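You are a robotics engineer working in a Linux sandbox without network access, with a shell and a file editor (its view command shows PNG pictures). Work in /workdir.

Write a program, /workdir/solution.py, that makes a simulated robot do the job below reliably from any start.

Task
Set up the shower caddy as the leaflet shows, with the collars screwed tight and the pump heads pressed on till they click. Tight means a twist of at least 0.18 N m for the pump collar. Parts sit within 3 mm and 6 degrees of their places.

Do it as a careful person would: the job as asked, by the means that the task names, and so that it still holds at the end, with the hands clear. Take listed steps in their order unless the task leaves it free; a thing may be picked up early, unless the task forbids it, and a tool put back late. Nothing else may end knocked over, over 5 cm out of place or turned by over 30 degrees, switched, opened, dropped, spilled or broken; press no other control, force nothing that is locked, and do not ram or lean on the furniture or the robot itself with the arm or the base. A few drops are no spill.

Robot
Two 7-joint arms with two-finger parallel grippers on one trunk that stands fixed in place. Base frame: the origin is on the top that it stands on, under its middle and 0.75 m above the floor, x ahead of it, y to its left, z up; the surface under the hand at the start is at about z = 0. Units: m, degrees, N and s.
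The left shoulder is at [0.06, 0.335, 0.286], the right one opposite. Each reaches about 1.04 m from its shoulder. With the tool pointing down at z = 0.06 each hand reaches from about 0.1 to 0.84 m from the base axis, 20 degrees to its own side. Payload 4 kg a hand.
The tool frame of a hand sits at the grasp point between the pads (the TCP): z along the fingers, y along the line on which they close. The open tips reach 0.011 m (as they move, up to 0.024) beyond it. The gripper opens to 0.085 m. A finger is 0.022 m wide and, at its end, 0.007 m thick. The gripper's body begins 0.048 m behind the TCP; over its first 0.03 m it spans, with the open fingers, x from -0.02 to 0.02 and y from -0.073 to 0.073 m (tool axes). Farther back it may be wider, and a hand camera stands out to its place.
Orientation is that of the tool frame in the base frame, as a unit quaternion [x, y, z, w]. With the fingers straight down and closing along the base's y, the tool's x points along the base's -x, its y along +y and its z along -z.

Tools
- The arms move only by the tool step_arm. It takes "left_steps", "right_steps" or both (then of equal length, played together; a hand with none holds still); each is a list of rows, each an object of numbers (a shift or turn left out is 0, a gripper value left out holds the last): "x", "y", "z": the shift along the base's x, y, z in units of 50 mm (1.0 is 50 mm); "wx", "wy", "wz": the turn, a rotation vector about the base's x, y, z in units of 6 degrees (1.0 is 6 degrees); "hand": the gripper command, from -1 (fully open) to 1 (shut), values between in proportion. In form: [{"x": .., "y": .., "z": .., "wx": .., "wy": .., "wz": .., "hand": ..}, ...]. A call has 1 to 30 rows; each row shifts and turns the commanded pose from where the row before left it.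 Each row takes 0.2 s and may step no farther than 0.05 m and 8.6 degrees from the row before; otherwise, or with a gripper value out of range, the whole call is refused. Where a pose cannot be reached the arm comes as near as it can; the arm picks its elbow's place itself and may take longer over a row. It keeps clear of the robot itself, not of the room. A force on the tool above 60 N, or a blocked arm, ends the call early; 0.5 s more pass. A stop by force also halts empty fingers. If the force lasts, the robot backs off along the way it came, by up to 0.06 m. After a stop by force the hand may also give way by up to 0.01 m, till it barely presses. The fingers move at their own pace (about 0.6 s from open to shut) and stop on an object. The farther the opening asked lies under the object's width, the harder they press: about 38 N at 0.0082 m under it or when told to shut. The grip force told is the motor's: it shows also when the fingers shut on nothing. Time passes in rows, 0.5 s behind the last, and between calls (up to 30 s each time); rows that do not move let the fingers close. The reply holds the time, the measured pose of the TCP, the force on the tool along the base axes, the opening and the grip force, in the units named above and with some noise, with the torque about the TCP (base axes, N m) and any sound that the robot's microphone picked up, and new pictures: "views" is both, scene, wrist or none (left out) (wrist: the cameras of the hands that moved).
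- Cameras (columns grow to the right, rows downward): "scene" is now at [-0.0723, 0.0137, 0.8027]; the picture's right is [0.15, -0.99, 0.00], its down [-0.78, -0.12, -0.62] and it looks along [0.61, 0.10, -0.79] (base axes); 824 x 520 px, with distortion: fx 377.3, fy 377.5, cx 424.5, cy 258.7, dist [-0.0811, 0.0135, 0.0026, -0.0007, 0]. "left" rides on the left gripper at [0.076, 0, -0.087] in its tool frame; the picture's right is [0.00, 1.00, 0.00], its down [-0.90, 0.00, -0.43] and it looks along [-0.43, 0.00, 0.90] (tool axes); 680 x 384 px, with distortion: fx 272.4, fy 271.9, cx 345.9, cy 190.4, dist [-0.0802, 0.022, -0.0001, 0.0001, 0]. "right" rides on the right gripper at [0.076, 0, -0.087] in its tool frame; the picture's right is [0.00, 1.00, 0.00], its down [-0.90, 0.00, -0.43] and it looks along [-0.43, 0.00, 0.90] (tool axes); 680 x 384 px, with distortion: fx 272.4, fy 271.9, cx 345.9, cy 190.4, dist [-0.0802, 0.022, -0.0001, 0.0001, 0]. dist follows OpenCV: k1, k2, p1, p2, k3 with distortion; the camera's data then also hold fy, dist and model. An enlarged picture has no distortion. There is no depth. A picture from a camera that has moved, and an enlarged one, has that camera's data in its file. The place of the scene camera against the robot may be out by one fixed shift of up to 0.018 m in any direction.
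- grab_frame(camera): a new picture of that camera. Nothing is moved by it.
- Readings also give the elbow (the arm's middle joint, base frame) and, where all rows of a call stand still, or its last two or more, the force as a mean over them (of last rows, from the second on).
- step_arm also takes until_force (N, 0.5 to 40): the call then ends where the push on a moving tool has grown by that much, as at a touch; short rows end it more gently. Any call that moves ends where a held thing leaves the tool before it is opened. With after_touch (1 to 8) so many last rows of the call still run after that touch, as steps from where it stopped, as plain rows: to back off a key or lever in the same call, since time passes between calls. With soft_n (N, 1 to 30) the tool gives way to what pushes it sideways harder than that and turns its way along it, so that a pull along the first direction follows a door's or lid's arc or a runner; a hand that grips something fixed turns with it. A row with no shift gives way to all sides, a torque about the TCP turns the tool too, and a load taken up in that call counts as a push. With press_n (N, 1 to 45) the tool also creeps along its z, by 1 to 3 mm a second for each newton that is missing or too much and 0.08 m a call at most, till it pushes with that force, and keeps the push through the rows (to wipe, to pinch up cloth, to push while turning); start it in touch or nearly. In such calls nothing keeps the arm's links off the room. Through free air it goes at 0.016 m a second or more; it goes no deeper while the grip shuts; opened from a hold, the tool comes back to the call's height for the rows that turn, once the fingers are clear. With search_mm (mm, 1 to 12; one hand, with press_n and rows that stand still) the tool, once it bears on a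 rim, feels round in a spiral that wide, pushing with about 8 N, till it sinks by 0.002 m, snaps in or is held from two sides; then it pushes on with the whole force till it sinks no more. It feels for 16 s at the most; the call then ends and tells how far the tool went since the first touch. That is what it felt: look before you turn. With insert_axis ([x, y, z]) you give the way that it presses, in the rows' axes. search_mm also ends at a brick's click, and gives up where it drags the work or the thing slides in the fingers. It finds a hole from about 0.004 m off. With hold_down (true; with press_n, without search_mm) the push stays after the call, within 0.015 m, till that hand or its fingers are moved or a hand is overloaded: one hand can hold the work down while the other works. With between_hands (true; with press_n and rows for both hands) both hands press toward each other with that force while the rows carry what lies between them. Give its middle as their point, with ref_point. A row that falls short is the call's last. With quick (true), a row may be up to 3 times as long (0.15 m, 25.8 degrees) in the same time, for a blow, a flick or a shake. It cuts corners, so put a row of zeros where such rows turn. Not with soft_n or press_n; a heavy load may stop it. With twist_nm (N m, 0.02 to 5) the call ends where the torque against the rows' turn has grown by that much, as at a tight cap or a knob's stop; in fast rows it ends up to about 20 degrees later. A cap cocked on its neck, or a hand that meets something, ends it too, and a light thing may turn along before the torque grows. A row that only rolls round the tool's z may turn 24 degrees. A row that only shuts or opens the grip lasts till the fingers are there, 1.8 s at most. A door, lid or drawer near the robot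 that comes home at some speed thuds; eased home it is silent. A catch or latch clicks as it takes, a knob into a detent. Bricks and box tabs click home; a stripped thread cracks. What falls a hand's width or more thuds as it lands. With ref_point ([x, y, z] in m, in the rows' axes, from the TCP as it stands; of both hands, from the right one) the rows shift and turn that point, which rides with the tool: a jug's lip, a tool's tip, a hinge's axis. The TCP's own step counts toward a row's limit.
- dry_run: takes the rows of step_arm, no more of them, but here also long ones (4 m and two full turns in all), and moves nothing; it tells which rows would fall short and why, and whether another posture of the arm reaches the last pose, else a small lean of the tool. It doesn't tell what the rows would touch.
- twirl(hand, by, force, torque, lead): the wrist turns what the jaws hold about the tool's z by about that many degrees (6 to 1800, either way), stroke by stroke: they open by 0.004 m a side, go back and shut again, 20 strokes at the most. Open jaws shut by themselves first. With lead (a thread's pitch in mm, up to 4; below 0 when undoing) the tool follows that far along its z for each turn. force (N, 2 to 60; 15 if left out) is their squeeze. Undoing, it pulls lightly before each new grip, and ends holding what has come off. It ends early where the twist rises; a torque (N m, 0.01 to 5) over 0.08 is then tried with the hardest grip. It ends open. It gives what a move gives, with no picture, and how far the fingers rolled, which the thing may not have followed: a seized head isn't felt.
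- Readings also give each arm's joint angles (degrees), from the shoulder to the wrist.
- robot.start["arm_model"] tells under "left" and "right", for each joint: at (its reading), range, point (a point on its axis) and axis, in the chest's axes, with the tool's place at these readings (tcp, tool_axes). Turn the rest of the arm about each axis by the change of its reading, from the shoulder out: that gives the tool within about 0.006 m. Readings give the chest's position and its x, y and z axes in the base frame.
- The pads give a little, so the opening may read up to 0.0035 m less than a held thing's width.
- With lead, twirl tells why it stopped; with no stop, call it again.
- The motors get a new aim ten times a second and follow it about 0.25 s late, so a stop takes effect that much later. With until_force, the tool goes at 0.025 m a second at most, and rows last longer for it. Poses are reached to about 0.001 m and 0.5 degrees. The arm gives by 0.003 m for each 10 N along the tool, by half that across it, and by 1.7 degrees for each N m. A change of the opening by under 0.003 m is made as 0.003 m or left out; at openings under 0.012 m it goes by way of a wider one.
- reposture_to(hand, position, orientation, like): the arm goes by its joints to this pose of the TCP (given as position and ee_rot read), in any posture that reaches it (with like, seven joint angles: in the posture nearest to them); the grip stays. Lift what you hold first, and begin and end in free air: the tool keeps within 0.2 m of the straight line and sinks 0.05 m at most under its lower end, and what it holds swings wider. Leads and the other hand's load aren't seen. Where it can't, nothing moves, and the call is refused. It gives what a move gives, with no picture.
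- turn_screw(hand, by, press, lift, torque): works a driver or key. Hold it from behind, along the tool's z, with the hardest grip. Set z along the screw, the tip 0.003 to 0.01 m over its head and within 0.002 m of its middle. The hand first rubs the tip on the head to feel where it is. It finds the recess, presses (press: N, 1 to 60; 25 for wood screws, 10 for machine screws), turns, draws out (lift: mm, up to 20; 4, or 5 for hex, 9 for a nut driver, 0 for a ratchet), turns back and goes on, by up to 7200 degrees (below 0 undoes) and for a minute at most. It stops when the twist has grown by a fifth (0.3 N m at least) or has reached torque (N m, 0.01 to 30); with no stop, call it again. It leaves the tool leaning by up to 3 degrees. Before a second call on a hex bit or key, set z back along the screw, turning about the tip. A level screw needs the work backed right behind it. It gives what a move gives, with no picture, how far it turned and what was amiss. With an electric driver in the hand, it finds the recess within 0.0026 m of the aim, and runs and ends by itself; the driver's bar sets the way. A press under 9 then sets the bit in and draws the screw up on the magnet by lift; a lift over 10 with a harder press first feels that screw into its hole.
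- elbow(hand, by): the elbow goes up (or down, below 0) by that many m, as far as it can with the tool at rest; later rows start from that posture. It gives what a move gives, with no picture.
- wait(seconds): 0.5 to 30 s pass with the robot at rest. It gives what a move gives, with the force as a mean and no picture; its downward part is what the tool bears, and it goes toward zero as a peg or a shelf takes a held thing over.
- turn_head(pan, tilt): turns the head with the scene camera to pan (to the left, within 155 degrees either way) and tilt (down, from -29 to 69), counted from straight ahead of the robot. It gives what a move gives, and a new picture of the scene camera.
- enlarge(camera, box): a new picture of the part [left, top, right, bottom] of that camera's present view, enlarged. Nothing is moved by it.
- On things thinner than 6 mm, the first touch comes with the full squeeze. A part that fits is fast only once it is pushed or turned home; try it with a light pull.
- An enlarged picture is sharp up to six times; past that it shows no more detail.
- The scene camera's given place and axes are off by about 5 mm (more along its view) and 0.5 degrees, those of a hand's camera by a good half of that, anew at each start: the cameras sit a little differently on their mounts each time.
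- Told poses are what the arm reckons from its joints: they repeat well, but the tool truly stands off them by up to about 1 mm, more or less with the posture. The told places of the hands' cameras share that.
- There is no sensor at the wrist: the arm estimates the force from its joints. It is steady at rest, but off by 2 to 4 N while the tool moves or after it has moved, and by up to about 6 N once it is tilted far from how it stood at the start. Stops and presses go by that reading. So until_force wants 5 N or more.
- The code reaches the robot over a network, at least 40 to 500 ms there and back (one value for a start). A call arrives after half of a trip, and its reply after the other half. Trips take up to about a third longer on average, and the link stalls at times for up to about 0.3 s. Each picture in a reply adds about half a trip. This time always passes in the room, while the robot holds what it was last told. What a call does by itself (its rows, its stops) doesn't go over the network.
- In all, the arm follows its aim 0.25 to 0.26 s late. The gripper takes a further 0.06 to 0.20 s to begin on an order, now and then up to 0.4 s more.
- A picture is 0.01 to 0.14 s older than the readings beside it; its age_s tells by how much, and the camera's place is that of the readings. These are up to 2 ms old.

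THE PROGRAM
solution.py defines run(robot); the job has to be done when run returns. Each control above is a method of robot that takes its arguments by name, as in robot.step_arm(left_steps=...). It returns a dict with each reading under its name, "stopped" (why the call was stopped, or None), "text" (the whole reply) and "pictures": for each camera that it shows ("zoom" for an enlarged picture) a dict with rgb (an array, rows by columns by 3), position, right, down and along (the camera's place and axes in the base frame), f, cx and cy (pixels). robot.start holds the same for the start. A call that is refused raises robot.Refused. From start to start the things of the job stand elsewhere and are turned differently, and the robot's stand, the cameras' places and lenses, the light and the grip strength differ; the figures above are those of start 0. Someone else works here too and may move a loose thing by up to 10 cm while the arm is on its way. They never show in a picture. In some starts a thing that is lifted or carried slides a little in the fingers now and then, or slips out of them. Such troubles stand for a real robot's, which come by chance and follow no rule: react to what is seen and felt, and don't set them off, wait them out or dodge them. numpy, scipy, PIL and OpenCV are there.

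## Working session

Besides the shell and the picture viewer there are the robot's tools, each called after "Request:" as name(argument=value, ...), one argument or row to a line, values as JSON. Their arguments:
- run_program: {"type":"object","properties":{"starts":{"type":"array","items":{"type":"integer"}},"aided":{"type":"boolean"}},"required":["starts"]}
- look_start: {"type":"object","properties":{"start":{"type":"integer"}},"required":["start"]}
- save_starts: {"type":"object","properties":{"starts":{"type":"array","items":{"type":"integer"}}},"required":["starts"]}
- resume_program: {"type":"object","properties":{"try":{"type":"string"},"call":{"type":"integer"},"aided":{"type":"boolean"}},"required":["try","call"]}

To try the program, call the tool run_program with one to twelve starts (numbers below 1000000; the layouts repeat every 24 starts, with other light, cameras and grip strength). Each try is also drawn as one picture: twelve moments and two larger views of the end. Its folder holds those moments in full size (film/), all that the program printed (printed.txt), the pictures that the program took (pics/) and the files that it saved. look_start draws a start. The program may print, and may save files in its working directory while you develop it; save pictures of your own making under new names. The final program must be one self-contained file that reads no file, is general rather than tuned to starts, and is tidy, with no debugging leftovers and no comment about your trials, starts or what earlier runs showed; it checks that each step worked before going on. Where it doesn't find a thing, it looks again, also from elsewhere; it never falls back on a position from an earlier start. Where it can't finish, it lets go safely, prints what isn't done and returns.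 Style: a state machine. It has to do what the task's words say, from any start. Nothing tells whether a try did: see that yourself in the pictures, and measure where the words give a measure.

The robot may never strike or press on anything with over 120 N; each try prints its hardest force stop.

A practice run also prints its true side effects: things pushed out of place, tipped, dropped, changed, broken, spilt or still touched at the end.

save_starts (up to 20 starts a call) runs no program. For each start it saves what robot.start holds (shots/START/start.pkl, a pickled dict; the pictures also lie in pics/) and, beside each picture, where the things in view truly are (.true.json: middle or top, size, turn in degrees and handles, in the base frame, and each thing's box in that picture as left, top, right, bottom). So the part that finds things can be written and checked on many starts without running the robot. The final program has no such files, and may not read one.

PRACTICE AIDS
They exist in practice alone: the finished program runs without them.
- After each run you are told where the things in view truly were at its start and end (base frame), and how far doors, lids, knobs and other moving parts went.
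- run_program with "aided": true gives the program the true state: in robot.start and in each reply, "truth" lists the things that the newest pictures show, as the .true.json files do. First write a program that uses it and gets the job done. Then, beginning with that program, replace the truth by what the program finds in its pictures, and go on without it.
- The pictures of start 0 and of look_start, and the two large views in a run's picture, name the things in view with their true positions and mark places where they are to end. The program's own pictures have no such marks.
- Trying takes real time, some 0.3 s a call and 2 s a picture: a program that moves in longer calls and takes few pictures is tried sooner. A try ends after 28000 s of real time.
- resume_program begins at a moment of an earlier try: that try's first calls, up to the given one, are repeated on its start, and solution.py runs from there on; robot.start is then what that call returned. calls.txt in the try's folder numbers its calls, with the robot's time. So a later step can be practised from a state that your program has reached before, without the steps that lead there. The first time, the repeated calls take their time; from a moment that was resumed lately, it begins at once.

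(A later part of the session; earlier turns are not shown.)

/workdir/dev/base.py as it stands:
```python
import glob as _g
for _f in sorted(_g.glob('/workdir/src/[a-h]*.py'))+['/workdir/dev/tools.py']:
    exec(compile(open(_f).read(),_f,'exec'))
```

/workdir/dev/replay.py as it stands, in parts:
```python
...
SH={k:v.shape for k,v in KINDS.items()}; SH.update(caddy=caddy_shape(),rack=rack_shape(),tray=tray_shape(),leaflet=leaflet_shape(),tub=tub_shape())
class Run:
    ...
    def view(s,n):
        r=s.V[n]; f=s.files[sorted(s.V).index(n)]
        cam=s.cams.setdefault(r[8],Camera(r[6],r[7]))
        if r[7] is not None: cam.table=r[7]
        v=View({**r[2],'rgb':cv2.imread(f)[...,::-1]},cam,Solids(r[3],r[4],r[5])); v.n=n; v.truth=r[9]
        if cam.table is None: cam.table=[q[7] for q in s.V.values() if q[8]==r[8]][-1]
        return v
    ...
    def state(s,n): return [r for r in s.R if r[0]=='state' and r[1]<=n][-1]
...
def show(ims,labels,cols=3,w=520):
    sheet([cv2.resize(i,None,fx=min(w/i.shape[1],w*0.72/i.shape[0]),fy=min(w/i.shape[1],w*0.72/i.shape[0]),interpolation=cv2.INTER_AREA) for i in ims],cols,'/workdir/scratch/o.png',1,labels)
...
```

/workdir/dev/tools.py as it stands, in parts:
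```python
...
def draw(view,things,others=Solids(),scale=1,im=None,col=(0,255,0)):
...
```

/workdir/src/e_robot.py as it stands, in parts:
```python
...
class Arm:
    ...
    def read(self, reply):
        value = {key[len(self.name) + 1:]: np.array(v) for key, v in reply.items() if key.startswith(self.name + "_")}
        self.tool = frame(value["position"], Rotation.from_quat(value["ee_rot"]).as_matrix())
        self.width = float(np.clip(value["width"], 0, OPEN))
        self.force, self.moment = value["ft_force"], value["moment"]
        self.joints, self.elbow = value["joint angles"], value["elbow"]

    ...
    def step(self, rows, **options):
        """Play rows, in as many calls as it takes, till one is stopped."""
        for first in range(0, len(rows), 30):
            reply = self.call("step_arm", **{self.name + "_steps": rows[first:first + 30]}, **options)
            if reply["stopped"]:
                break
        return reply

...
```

```bash
cd /workdir && f(){ grep -v "  fixture\|  mount" runs/016_start$1/log.txt | sed 's/; the commanded pose is now the measured one//; s/step_arm //' | cut -c1-200; }; f 22 | grep "note" | head -10; f 22 | awk '/== collar/{n++} n>=2' | sed -n '1,26p' | grep -v "sight caddy"; echo ====13;  f 13 | awk '/== tube/{n++} n>=3' | head -12; f 13 | grep -B6 -m1 "no clear way"; export OMP_NUM_THREADS=1 OPENBLAS_NUM_THREADS=1; python3 dev/replay.py 016_start13 108 016_start22 159 161 163
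```

```text
[39 100s]   note teal bottle [369.3, -373.6, 10.9] y-77.2 t0.0 p0.57 c0.65 s2.84 TRUE[0.7, -0.4, 0.9] t0
[39 100s]   note purple bottle [389.9, -296.0, 10.9] y-3.5 t0.0 p0.63 c0.69 s3.20 TRUE[0.1, -0.0, 0.9] t0
[39 100s]   note orange bottle [401.3, -467.8, 10.9] y76.8 t0.0 p0.69 c0.61 s2.67 TRUE[0.7, -0.2, 0.9] t0
[39 100s]   note dish [545.7, -455.5, 11.8] y-93.5 t0.0 p0.71 c0.70 s4.24 TRUE[0.3, -0.5, 0.2] t0
[39 100s]   note grid [550.5, -375.6, 11.7] y-93.6 t0.0 p0.65 c0.69 s3.49 TRUE[0.5, -0.4, 0.8] t0
[39 100s]   note brush [610.5, 354.2, 9.4] y60.9 t0.0 p0.55 c0.36 s1.80 TRUE[0.5, -1.2, 0.6] t0
[39 100s]   note soap [555.2, -301.9, 10.5] y-93.4 t0.0 p0.58 c0.77 s3.98 TRUE[-0.2, 0.9, 1.5] t0
[39 100s]   note collar [463.4, 315.0, 10.0] y-145.0 t0.0 p0.54 c0.93 s3.55
[39 100s]   note collar [624.4, 222.7, 10.0] y115.2 t0.0 p0.48 c0.76 s3.12 TRUE[0.6, -0.7, -0.3] t0
[39 100s]   note collar [296.1, 213.8, 15.0] y-100.9 t71.3 p0.36 c0.63 s1.27
[145 457s] == collar left cost 1.6 lean 13 w 34 open 0.05/0.05 from [463.4, 315.0, 10.0] y-145.0 t0.0 cpu 2s real 712s
[148 466s]   sight collar #148 d[-1.4, -0.0, 0.1] r[0.1, 0.1, 0.0] p0.55 c0.75 e0.39 s1.55
[149 469s]   feel met=False tool [465.9, 315.6, 38.2] y4.9 t166.9 part  F[0.2, -0.4, 1.4]
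[150 471s]   grip 0 w=0.0335
[153 477s]   held collar #153 firm p0.69 loose p0.69 [-0.1, -0.0, 0.3] [0.1, -0.1, -0.0] -> d[0.0, -0.0, 0.1] r[0.0, -0.0, -0.0] s1.17
[153 477s]   sight purple bottle #153 d[0.6, 0.6, 0.3] r[0.0, -0.0, -0.1] p0.74 c0.57 e0.57 s0.82 TRUE[0.2, -0.4, -0.5] t0
[154 479s]   feel met=False tool [557.9, -123.5, 185.0] y63.5 t167.1 part [556.2, -126.8, 157.0] y-86.5 t0.2 F[1.6, -1.1, 1.2]
[155 483s]     left {'until_force': 6} stopped in row 14 (left hand): FORCE as the tool got F [-0.5, -0.2, 1.8] w 0.0335
[155 483s]   feel met=True tool [557.5, -123.7, 142.5] y63.0 t167.0 part [555.8, -127.1, 114.5] y-87.0 t0.1 F[-0.5, -0.2, 1.8]
[156 484s]   grip 0.05 w=0.0505
[158 486s]   sight collar #158 d[-0.2, -1.0, -1.1] r[-0.2, 0.3, 0.0] p0.70 c0.15 e0.26 s1.23
[158 486s] STATE tighten
[160 494s]   feel met=False tool [555.0, -126.5, 138.3] y-41.8 t180.0 part  F[-0.1, 0.4, 2.9]
[161 554s]     twirl left {'by': 720, 'force': 20, 'torque': 0.33, 'lead': 3} fingers rolled: 720.0|strokes: 6 F [1.0, 0.3, 1.5] w 0.0508
[162 555s]   grip 0.05 w=0.0508
[164 597s]     twirl left {'by': 720, 'force': 20, 'torque': 0.33, 'lead': 3} fingers rolled: 363.0|strokes: 5|stopped: the twist at the wrist rose to the torque asked for F [0.4, 0.1, 1.6] w 0.0505
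[165 598s]   grip 0.05 w=0.0505
[167 600s]   sight collar #167 d[-0.1, -0.1, 0.4] r[-1.5, 0.2, -0.0] p0.62 c0.00 e0.00 s1.35
[169 604s]   look [0.29, 0.21, 0.02] #169 eye [0.41, 0.26, 0.22] 4s
[171 608s]   look [0.29, 0.21, 0.02] #171 eye [0.31, 0.09, 0.22] 4s
[171 608s]   note collar [270.4, 214.4, 16.3] y-103.0 t76.0 p0.24 c0.45 s0.83
[173 612s]   look [0.48, 0.28, 0.02] #173 eye [0.56, 0.13, 0.36] 4s
[173 612s]   note collar [300.2, 160.4, 15.2] y107.8 t61.0 p0.52 c0.62 s1.04
[175 615s]   look [0.29, 0.16, 0.02] #175 eye [0.36, 0.05, 0.22] 4s
[177 620s]     reposture_to left {}  F [-0.7, 0.1, 0.7] w 0.0853
====13
[105 255s] == tube left cost 0.4 lean 0 w 14 open 0.03/0.03 from [421.0, 340.2, 116.0] y6.9 t0.0 cpu 0s real 323s
[108 261s]   sight tube #108 d[0.7, 0.1, 0.0] r[0.0, 0.3, -0.0] p0.60 c-0.05 e0.24 s1.54 TRUE[0.5, -0.3, 0.1] t0
[108 261s] SETBACK tube in approach : it is not where it was
[108 261s] STATE recover
[110 265s]   look [0.37, 0.3, 0.02] #110 eye [0.32, 0.05, 0.3] 4s
[110 265s]   note tube [74.7, 366.9, 26.0] y16.8 t75.3 p0.08 c0.43 s0.54
[112 269s]   look [0.48, 0.09, 0.02] #112 eye [0.46, 0.09, 0.4] 4s
[112 269s]   note tube [131.2, 297.4, 86.5] y-101.5 t30.0 p0.09 c0.30 s0.48
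[115 281s]   look [0.18, 0.14, 0.02] #115 eye [-0.07, 0.14, 0.3] 11s
[115 281s]   note tube [113.0, 330.8, 99.5] y-13.6 t0.0 p0.29 c0.12 s0.79
[116 284s]     left {} left hand out of reach, approached as far as the arm can: row 7 (row 7: the arm would meet the robot's body; short by 0.013 m and 7.0 degrees) F [0.2, 0.7, 0.5] w 0.0853
[117 284s]   look [0.11, 0.33, 0.07] #117 eye [0.02, 0.17, 0.33] 4s
[256 740s]   note tube [92.6, 309.7, 99.5] y-138.3 t0.0 p0.15 c0.39 s1.37
[257 746s]     elbow right {'by': 0.11231474361279348}  F [-2.0, 1.0, 0.2] w 0.0853
[259 753s]   look [0.23, -0.06, 0.02] #259 eye [0.14, 0.09, 0.35] 12s
[259 753s]   note tube [90.4, 312.5, 104.0] y86.6 t9.2 p0.17 c0.41 s1.43
[261 761s]   look [0.24, -0.05, 0.02] #261 eye [0.19, 0.2, 0.3] 8s
[261 761s]   note tube [90.1, 312.9, 104.0] y92.8 t10.1 p0.17 c0.43 s1.46
[261 761s] SETBACK tube in find : the right arm has no clear way backTraceback (most recent call last):
  File "/workdir/dev/replay.py", line 30, in <module>
    else: ims.append(overlay(run,int(a))); lab.append(a)
                     ~~~~~~~^^^^^^^^^^^^
  File "/workdir/dev/replay.py", line 21, in overlay
    v=run.view(n); im=v.rgb[...,::-1].copy()
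  File "/workdir/dev/replay.py", line 11, in view
    r=s.V[n]; f=s.files[sorted(s.V).index(n)]
      ~~~^^^
KeyError: 159
```

```bash
cd /workdir && export OMP_NUM_THREADS=1 OPENBLAS_NUM_THREADS=1; grep "note collar" runs/016_start22/log.txt | sed -n '4,16p' | cut -c1-120; python3 dev/replay.py 016_start13 108 110 016_start22 169 171 175 177 2>&1 | tail -1 || true; grep "  look" runs/016_start22/log.txt | sed -n '22,28p'
```

```text
[171 608s]   note collar [270.4, 214.4, 16.3] y-103.0 t76.0 p0.24 c0.45 s0.83
[173 612s]   note collar [300.2, 160.4, 15.2] y107.8 t61.0 p0.52 c0.62 s1.04
[179 626s]   note collar [297.8, 163.8, 17.2] y-109.5 t73.4 p0.27 c0.35 s0.87
[182 632s]   note collar [269.3, 223.7, 13.2] y100.8 t61.7 p0.29 c0.44 s1.08
[185 638s]   note collar [290.6, 189.3, 19.9] y-70.9 t105.3 p0.25 c0.50 s0.94
[189 647s]   note collar [290.6, 189.3, 19.9] y-72.1 t105.4 p0.24 c0.61 s0.98
[192 653s]   note collar [289.3, 213.1, 22.1] y138.9 t106.9 p0.31 c0.54 s1.23
[194 657s]   note collar [271.4, 209.7, 17.7] y-138.4 t73.3 p0.28 c0.54 s0.98
[196 661s]   note collar [300.9, -164.9, 18.4] y117.9 t123.6 p0.34 c0.73 s1.11
[200 668s]   note collar [300.6, -164.1, 20.4] y-75.5 t125.5 p0.27 c0.64 s1.43
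[204 676s]   note collar [284.3, -163.7, 9.2] y97.4 t57.9 p0.29 c0.60 s1.30
[206 684s]   note collar [284.3, -163.7, 9.3] y-80.2 t57.7 p0.29 c0.59 s1.31
[208 687s]   note collar [284.3, -163.6, 9.1] y8.5 t57.8 p0.29 c0.60 s1.31
KeyError: 177
[175 615s]   look [0.29, 0.16, 0.02] #175 eye [0.36, 0.05, 0.22] 4s
[179 626s]   look [0.29, 0.16, 0.02] #179 eye [0.22, 0.22, 0.24] 11s
[182 632s]   look [0.43, -0.39, 0.02] #182 eye [0.41, -0.29, 0.39] 6s
[185 638s]   look [0.35, 0.36, 0.02] #185 eye [0.44, 0.51, 0.36] 6s
[187 642s]   look [0.28, 0.19, 0.02] #187 eye [0.3, 0.32, 0.22] 4s
[189 647s]   look [0.28, 0.19, 0.02] #189 eye [0.44, 0.13, 0.19] 4s
[192 653s]   look [0.59, -0.23, 0.02] #192 eye [0.58, -0.21, 0.4] 6s
```

```bash
cd /workdir && export OMP_NUM_THREADS=1 OPENBLAS_NUM_THREADS=1; grep "fixture" runs/016_start22/log.txt | tail -5; grep "  look" runs/016_start22/log.txt | head -15 | cut -c1-90; python3 dev/replay.py 016_start13 108 016_start22 169 171 173 185 179 2>&1 | tail -1
```

```text
[48 123s]   fixture caddy [501.0, -129.3, -0.2] y-161.7 t0.0  TRUE[0.0, -0.7, -1.1] t0
[48 123s]   fixture rack [404.0, 270.7, -0.0] y0.1 t0.0 
[48 123s]   fixture tray [460.8, -375.0, -0.1] y-3.5 t0.0 
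[48 123s]   fixture leaflet [283.8, 32.4, 0.0] y2.1 t0.0 
[48 123s]   fixture tub [151.9, -549.8, 0.0] y-176.6 t0.0 
[7 26s]   look [0.52, -0.11, 0.03] #7 eye [0.51, -0.08, 0.51] 4s
[9 28s]   look [0.52, 0.3, 0.03] #9 eye [0.51, 0.27, 0.51] 3s
[11 32s]   look [0.52, 0.3, 0.03] #11 eye [0.56, 0.55, 0.43] 3s
[13 36s]   look [0.52, 0.3, 0.03] #13 eye [0.56, 0.04, 0.43] 4s
[16 42s]   look [0.52, -0.11, 0.03] #16 eye [0.55, -0.28, 0.48] 5s
[18 44s]   look [0.49, -0.36, 0.03] #18 eye [0.59, -0.2, 0.48] 2s
[20 48s]   look [0.49, -0.36, 0.03] #20 eye [0.45, -0.61, 0.43] 3s
[22 54s]   look [0.49, -0.36, 0.03] #22 eye [0.29, -0.19, 0.43] 4s
[25 63s]   look [0.5, -0.13, 0.02] #25 eye [0.53, -0.18, 0.33] 7s
[27 68s]   look [0.5, -0.13, 0.02] #27 eye [0.37, -0.02, 0.28] 4s
[30 76s]   look [0.5, -0.13, 0.02] #30 eye [0.47, -0.3, 0.29] 6s
[34 87s]   look [0.5, -0.13, 0.02] #34 eye [0.63, -0.02, 0.28] 8s
[36 92s]   look [0.5, -0.13, 0.02] #36 eye [0.34, -0.19, 0.29] 4s
[39 100s]   look [0.5, -0.13, 0.02] #39 eye [0.53, 0.04, 0.28] 8s
[41 111s]   look [0.58, -0.1, 0.03] #41 eye [0.56, -0.03, 0.22] 9s
ok
```

View /workdir/scratch/o.png

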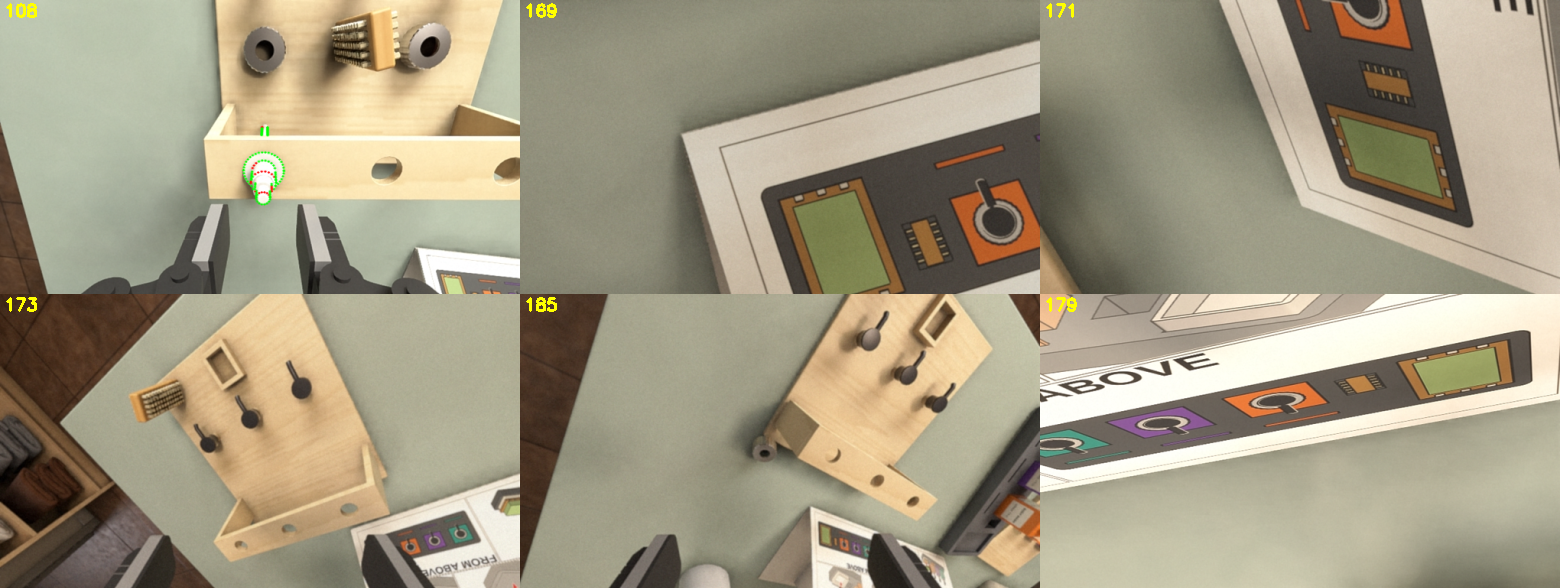

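```bash
cd /workdir && export OMP_NUM_THREADS=1 OPENBLAS_NUM_THREADS=1; cat > scratch/s13.py <<'E'
exec(open('/workdir/dev/replay.py').read())
ims=[];lab=[]
for name,ns in (('016_start22',(3,7,13,185,173)),('016_start13',(3,7,13,110))):
    run=Run(name)
    for n in ns:
        if n not in run.V: n=min(run.V,key=lambda m:abs(m-n))
        v=run.view(n); L=dict(run.state(100)[3]); im=v.rgb[...,::-1].copy()
        draw(v,[(SH[k],L[k]) for k in('leaflet','tub')],im=im); ims.append(im); lab.append(str(n))
show(ims,lab,3,520)
E
python3 scratch/s13.py
```

```text
(no output)
```

View /workdir/scratch/o.png

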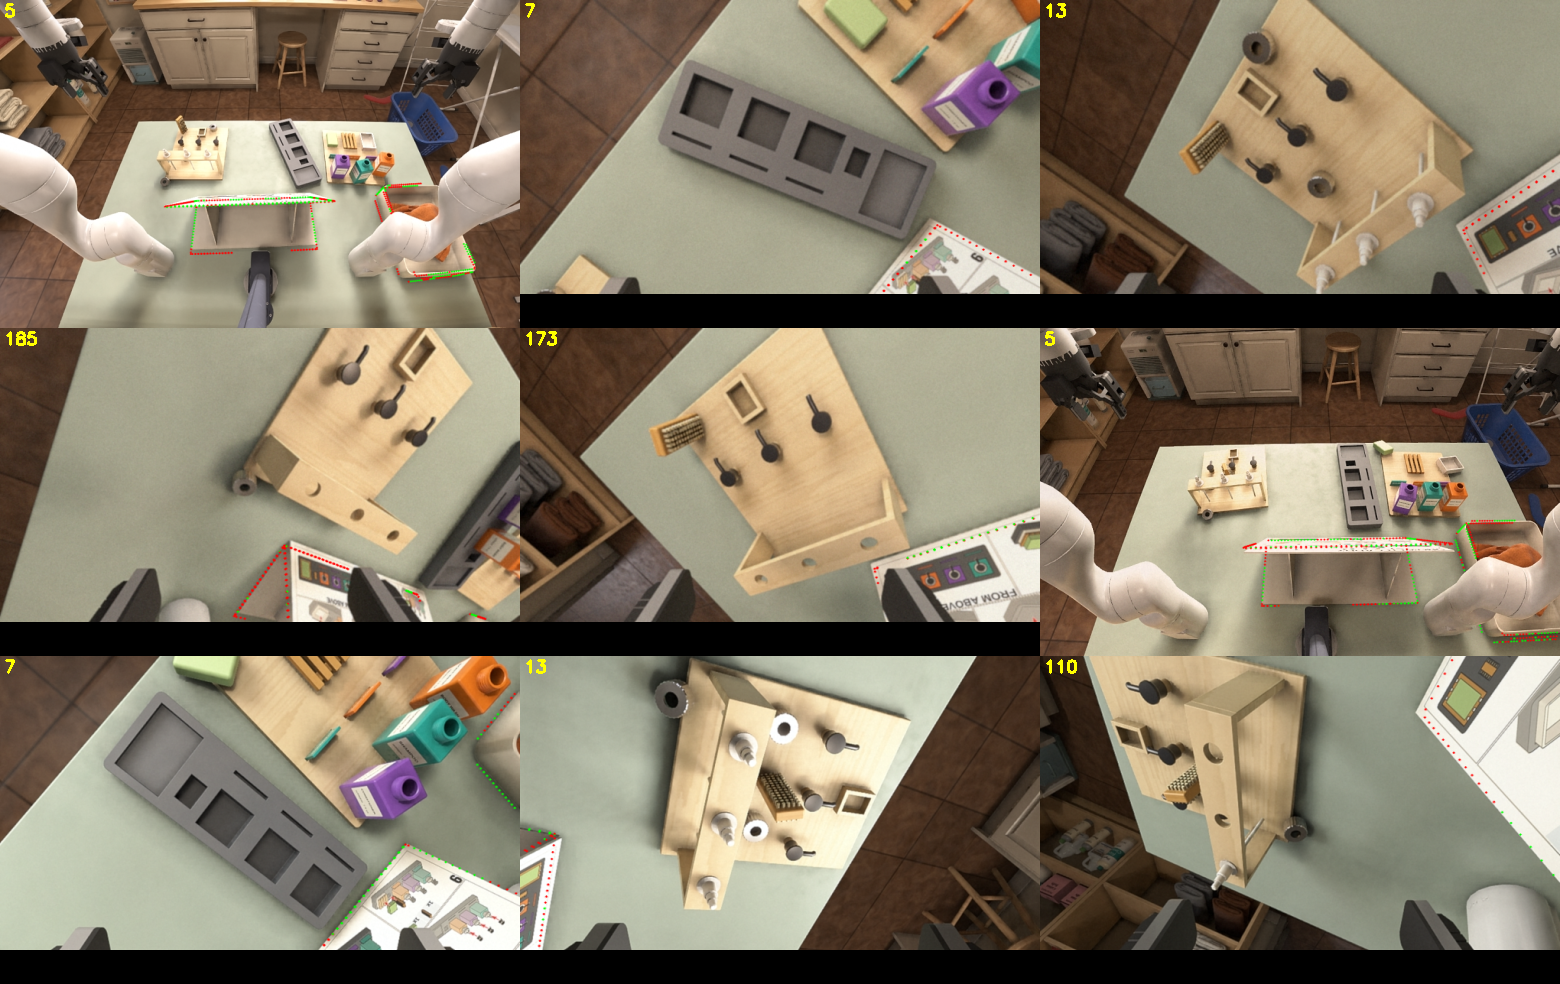

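```bash
cd /workdir && wc -l src/* dev/* && cat build.sh
```

```text
   266 src/a_geometry.py
   286 src/b_models.py
   256 src/c_vision.py
   334 src/d_search.py
   175 src/e_robot.py
   467 src/f_planning.py
   223 src/g_world.py
   423 src/h_job.py
     3 dev/base.py
    33 dev/d1.py
    58 dev/d2.py
    23 dev/d3.py
     9 dev/d4.py
    21 dev/d5.py
     6 dev/d6.py
    37 dev/data.py
    95 dev/hook.py
    19 dev/m1.py
    34 dev/m2.py
    45 dev/m3.py
    22 dev/m4.py
    21 dev/m5.py
    15 dev/m6.py
    27 dev/p1.py
    22 dev/p2.py
    56 dev/p3.py
    56 dev/p4.py
    28 dev/p5.py
    94 dev/probe_lib.py
    31 dev/replay.py
    28 dev/resume.py
     3 dev/sum.sh
    15 dev/t1.py
    30 dev/t2.py
    18 dev/t3.py
    41 dev/t4.py
    33 dev/t5.py
    55 dev/tools.py
  3408 total
#!/bin/bash
# ./build.sh final | dev [extra.py]
cd /workdir
if [ "$1" = final ]; then cat src/*.py > solution.py; else cat src/*.py $2 dev/hook.py > solution.py; fi
python3 -m py_compile solution.py && wc -l solution.py
```

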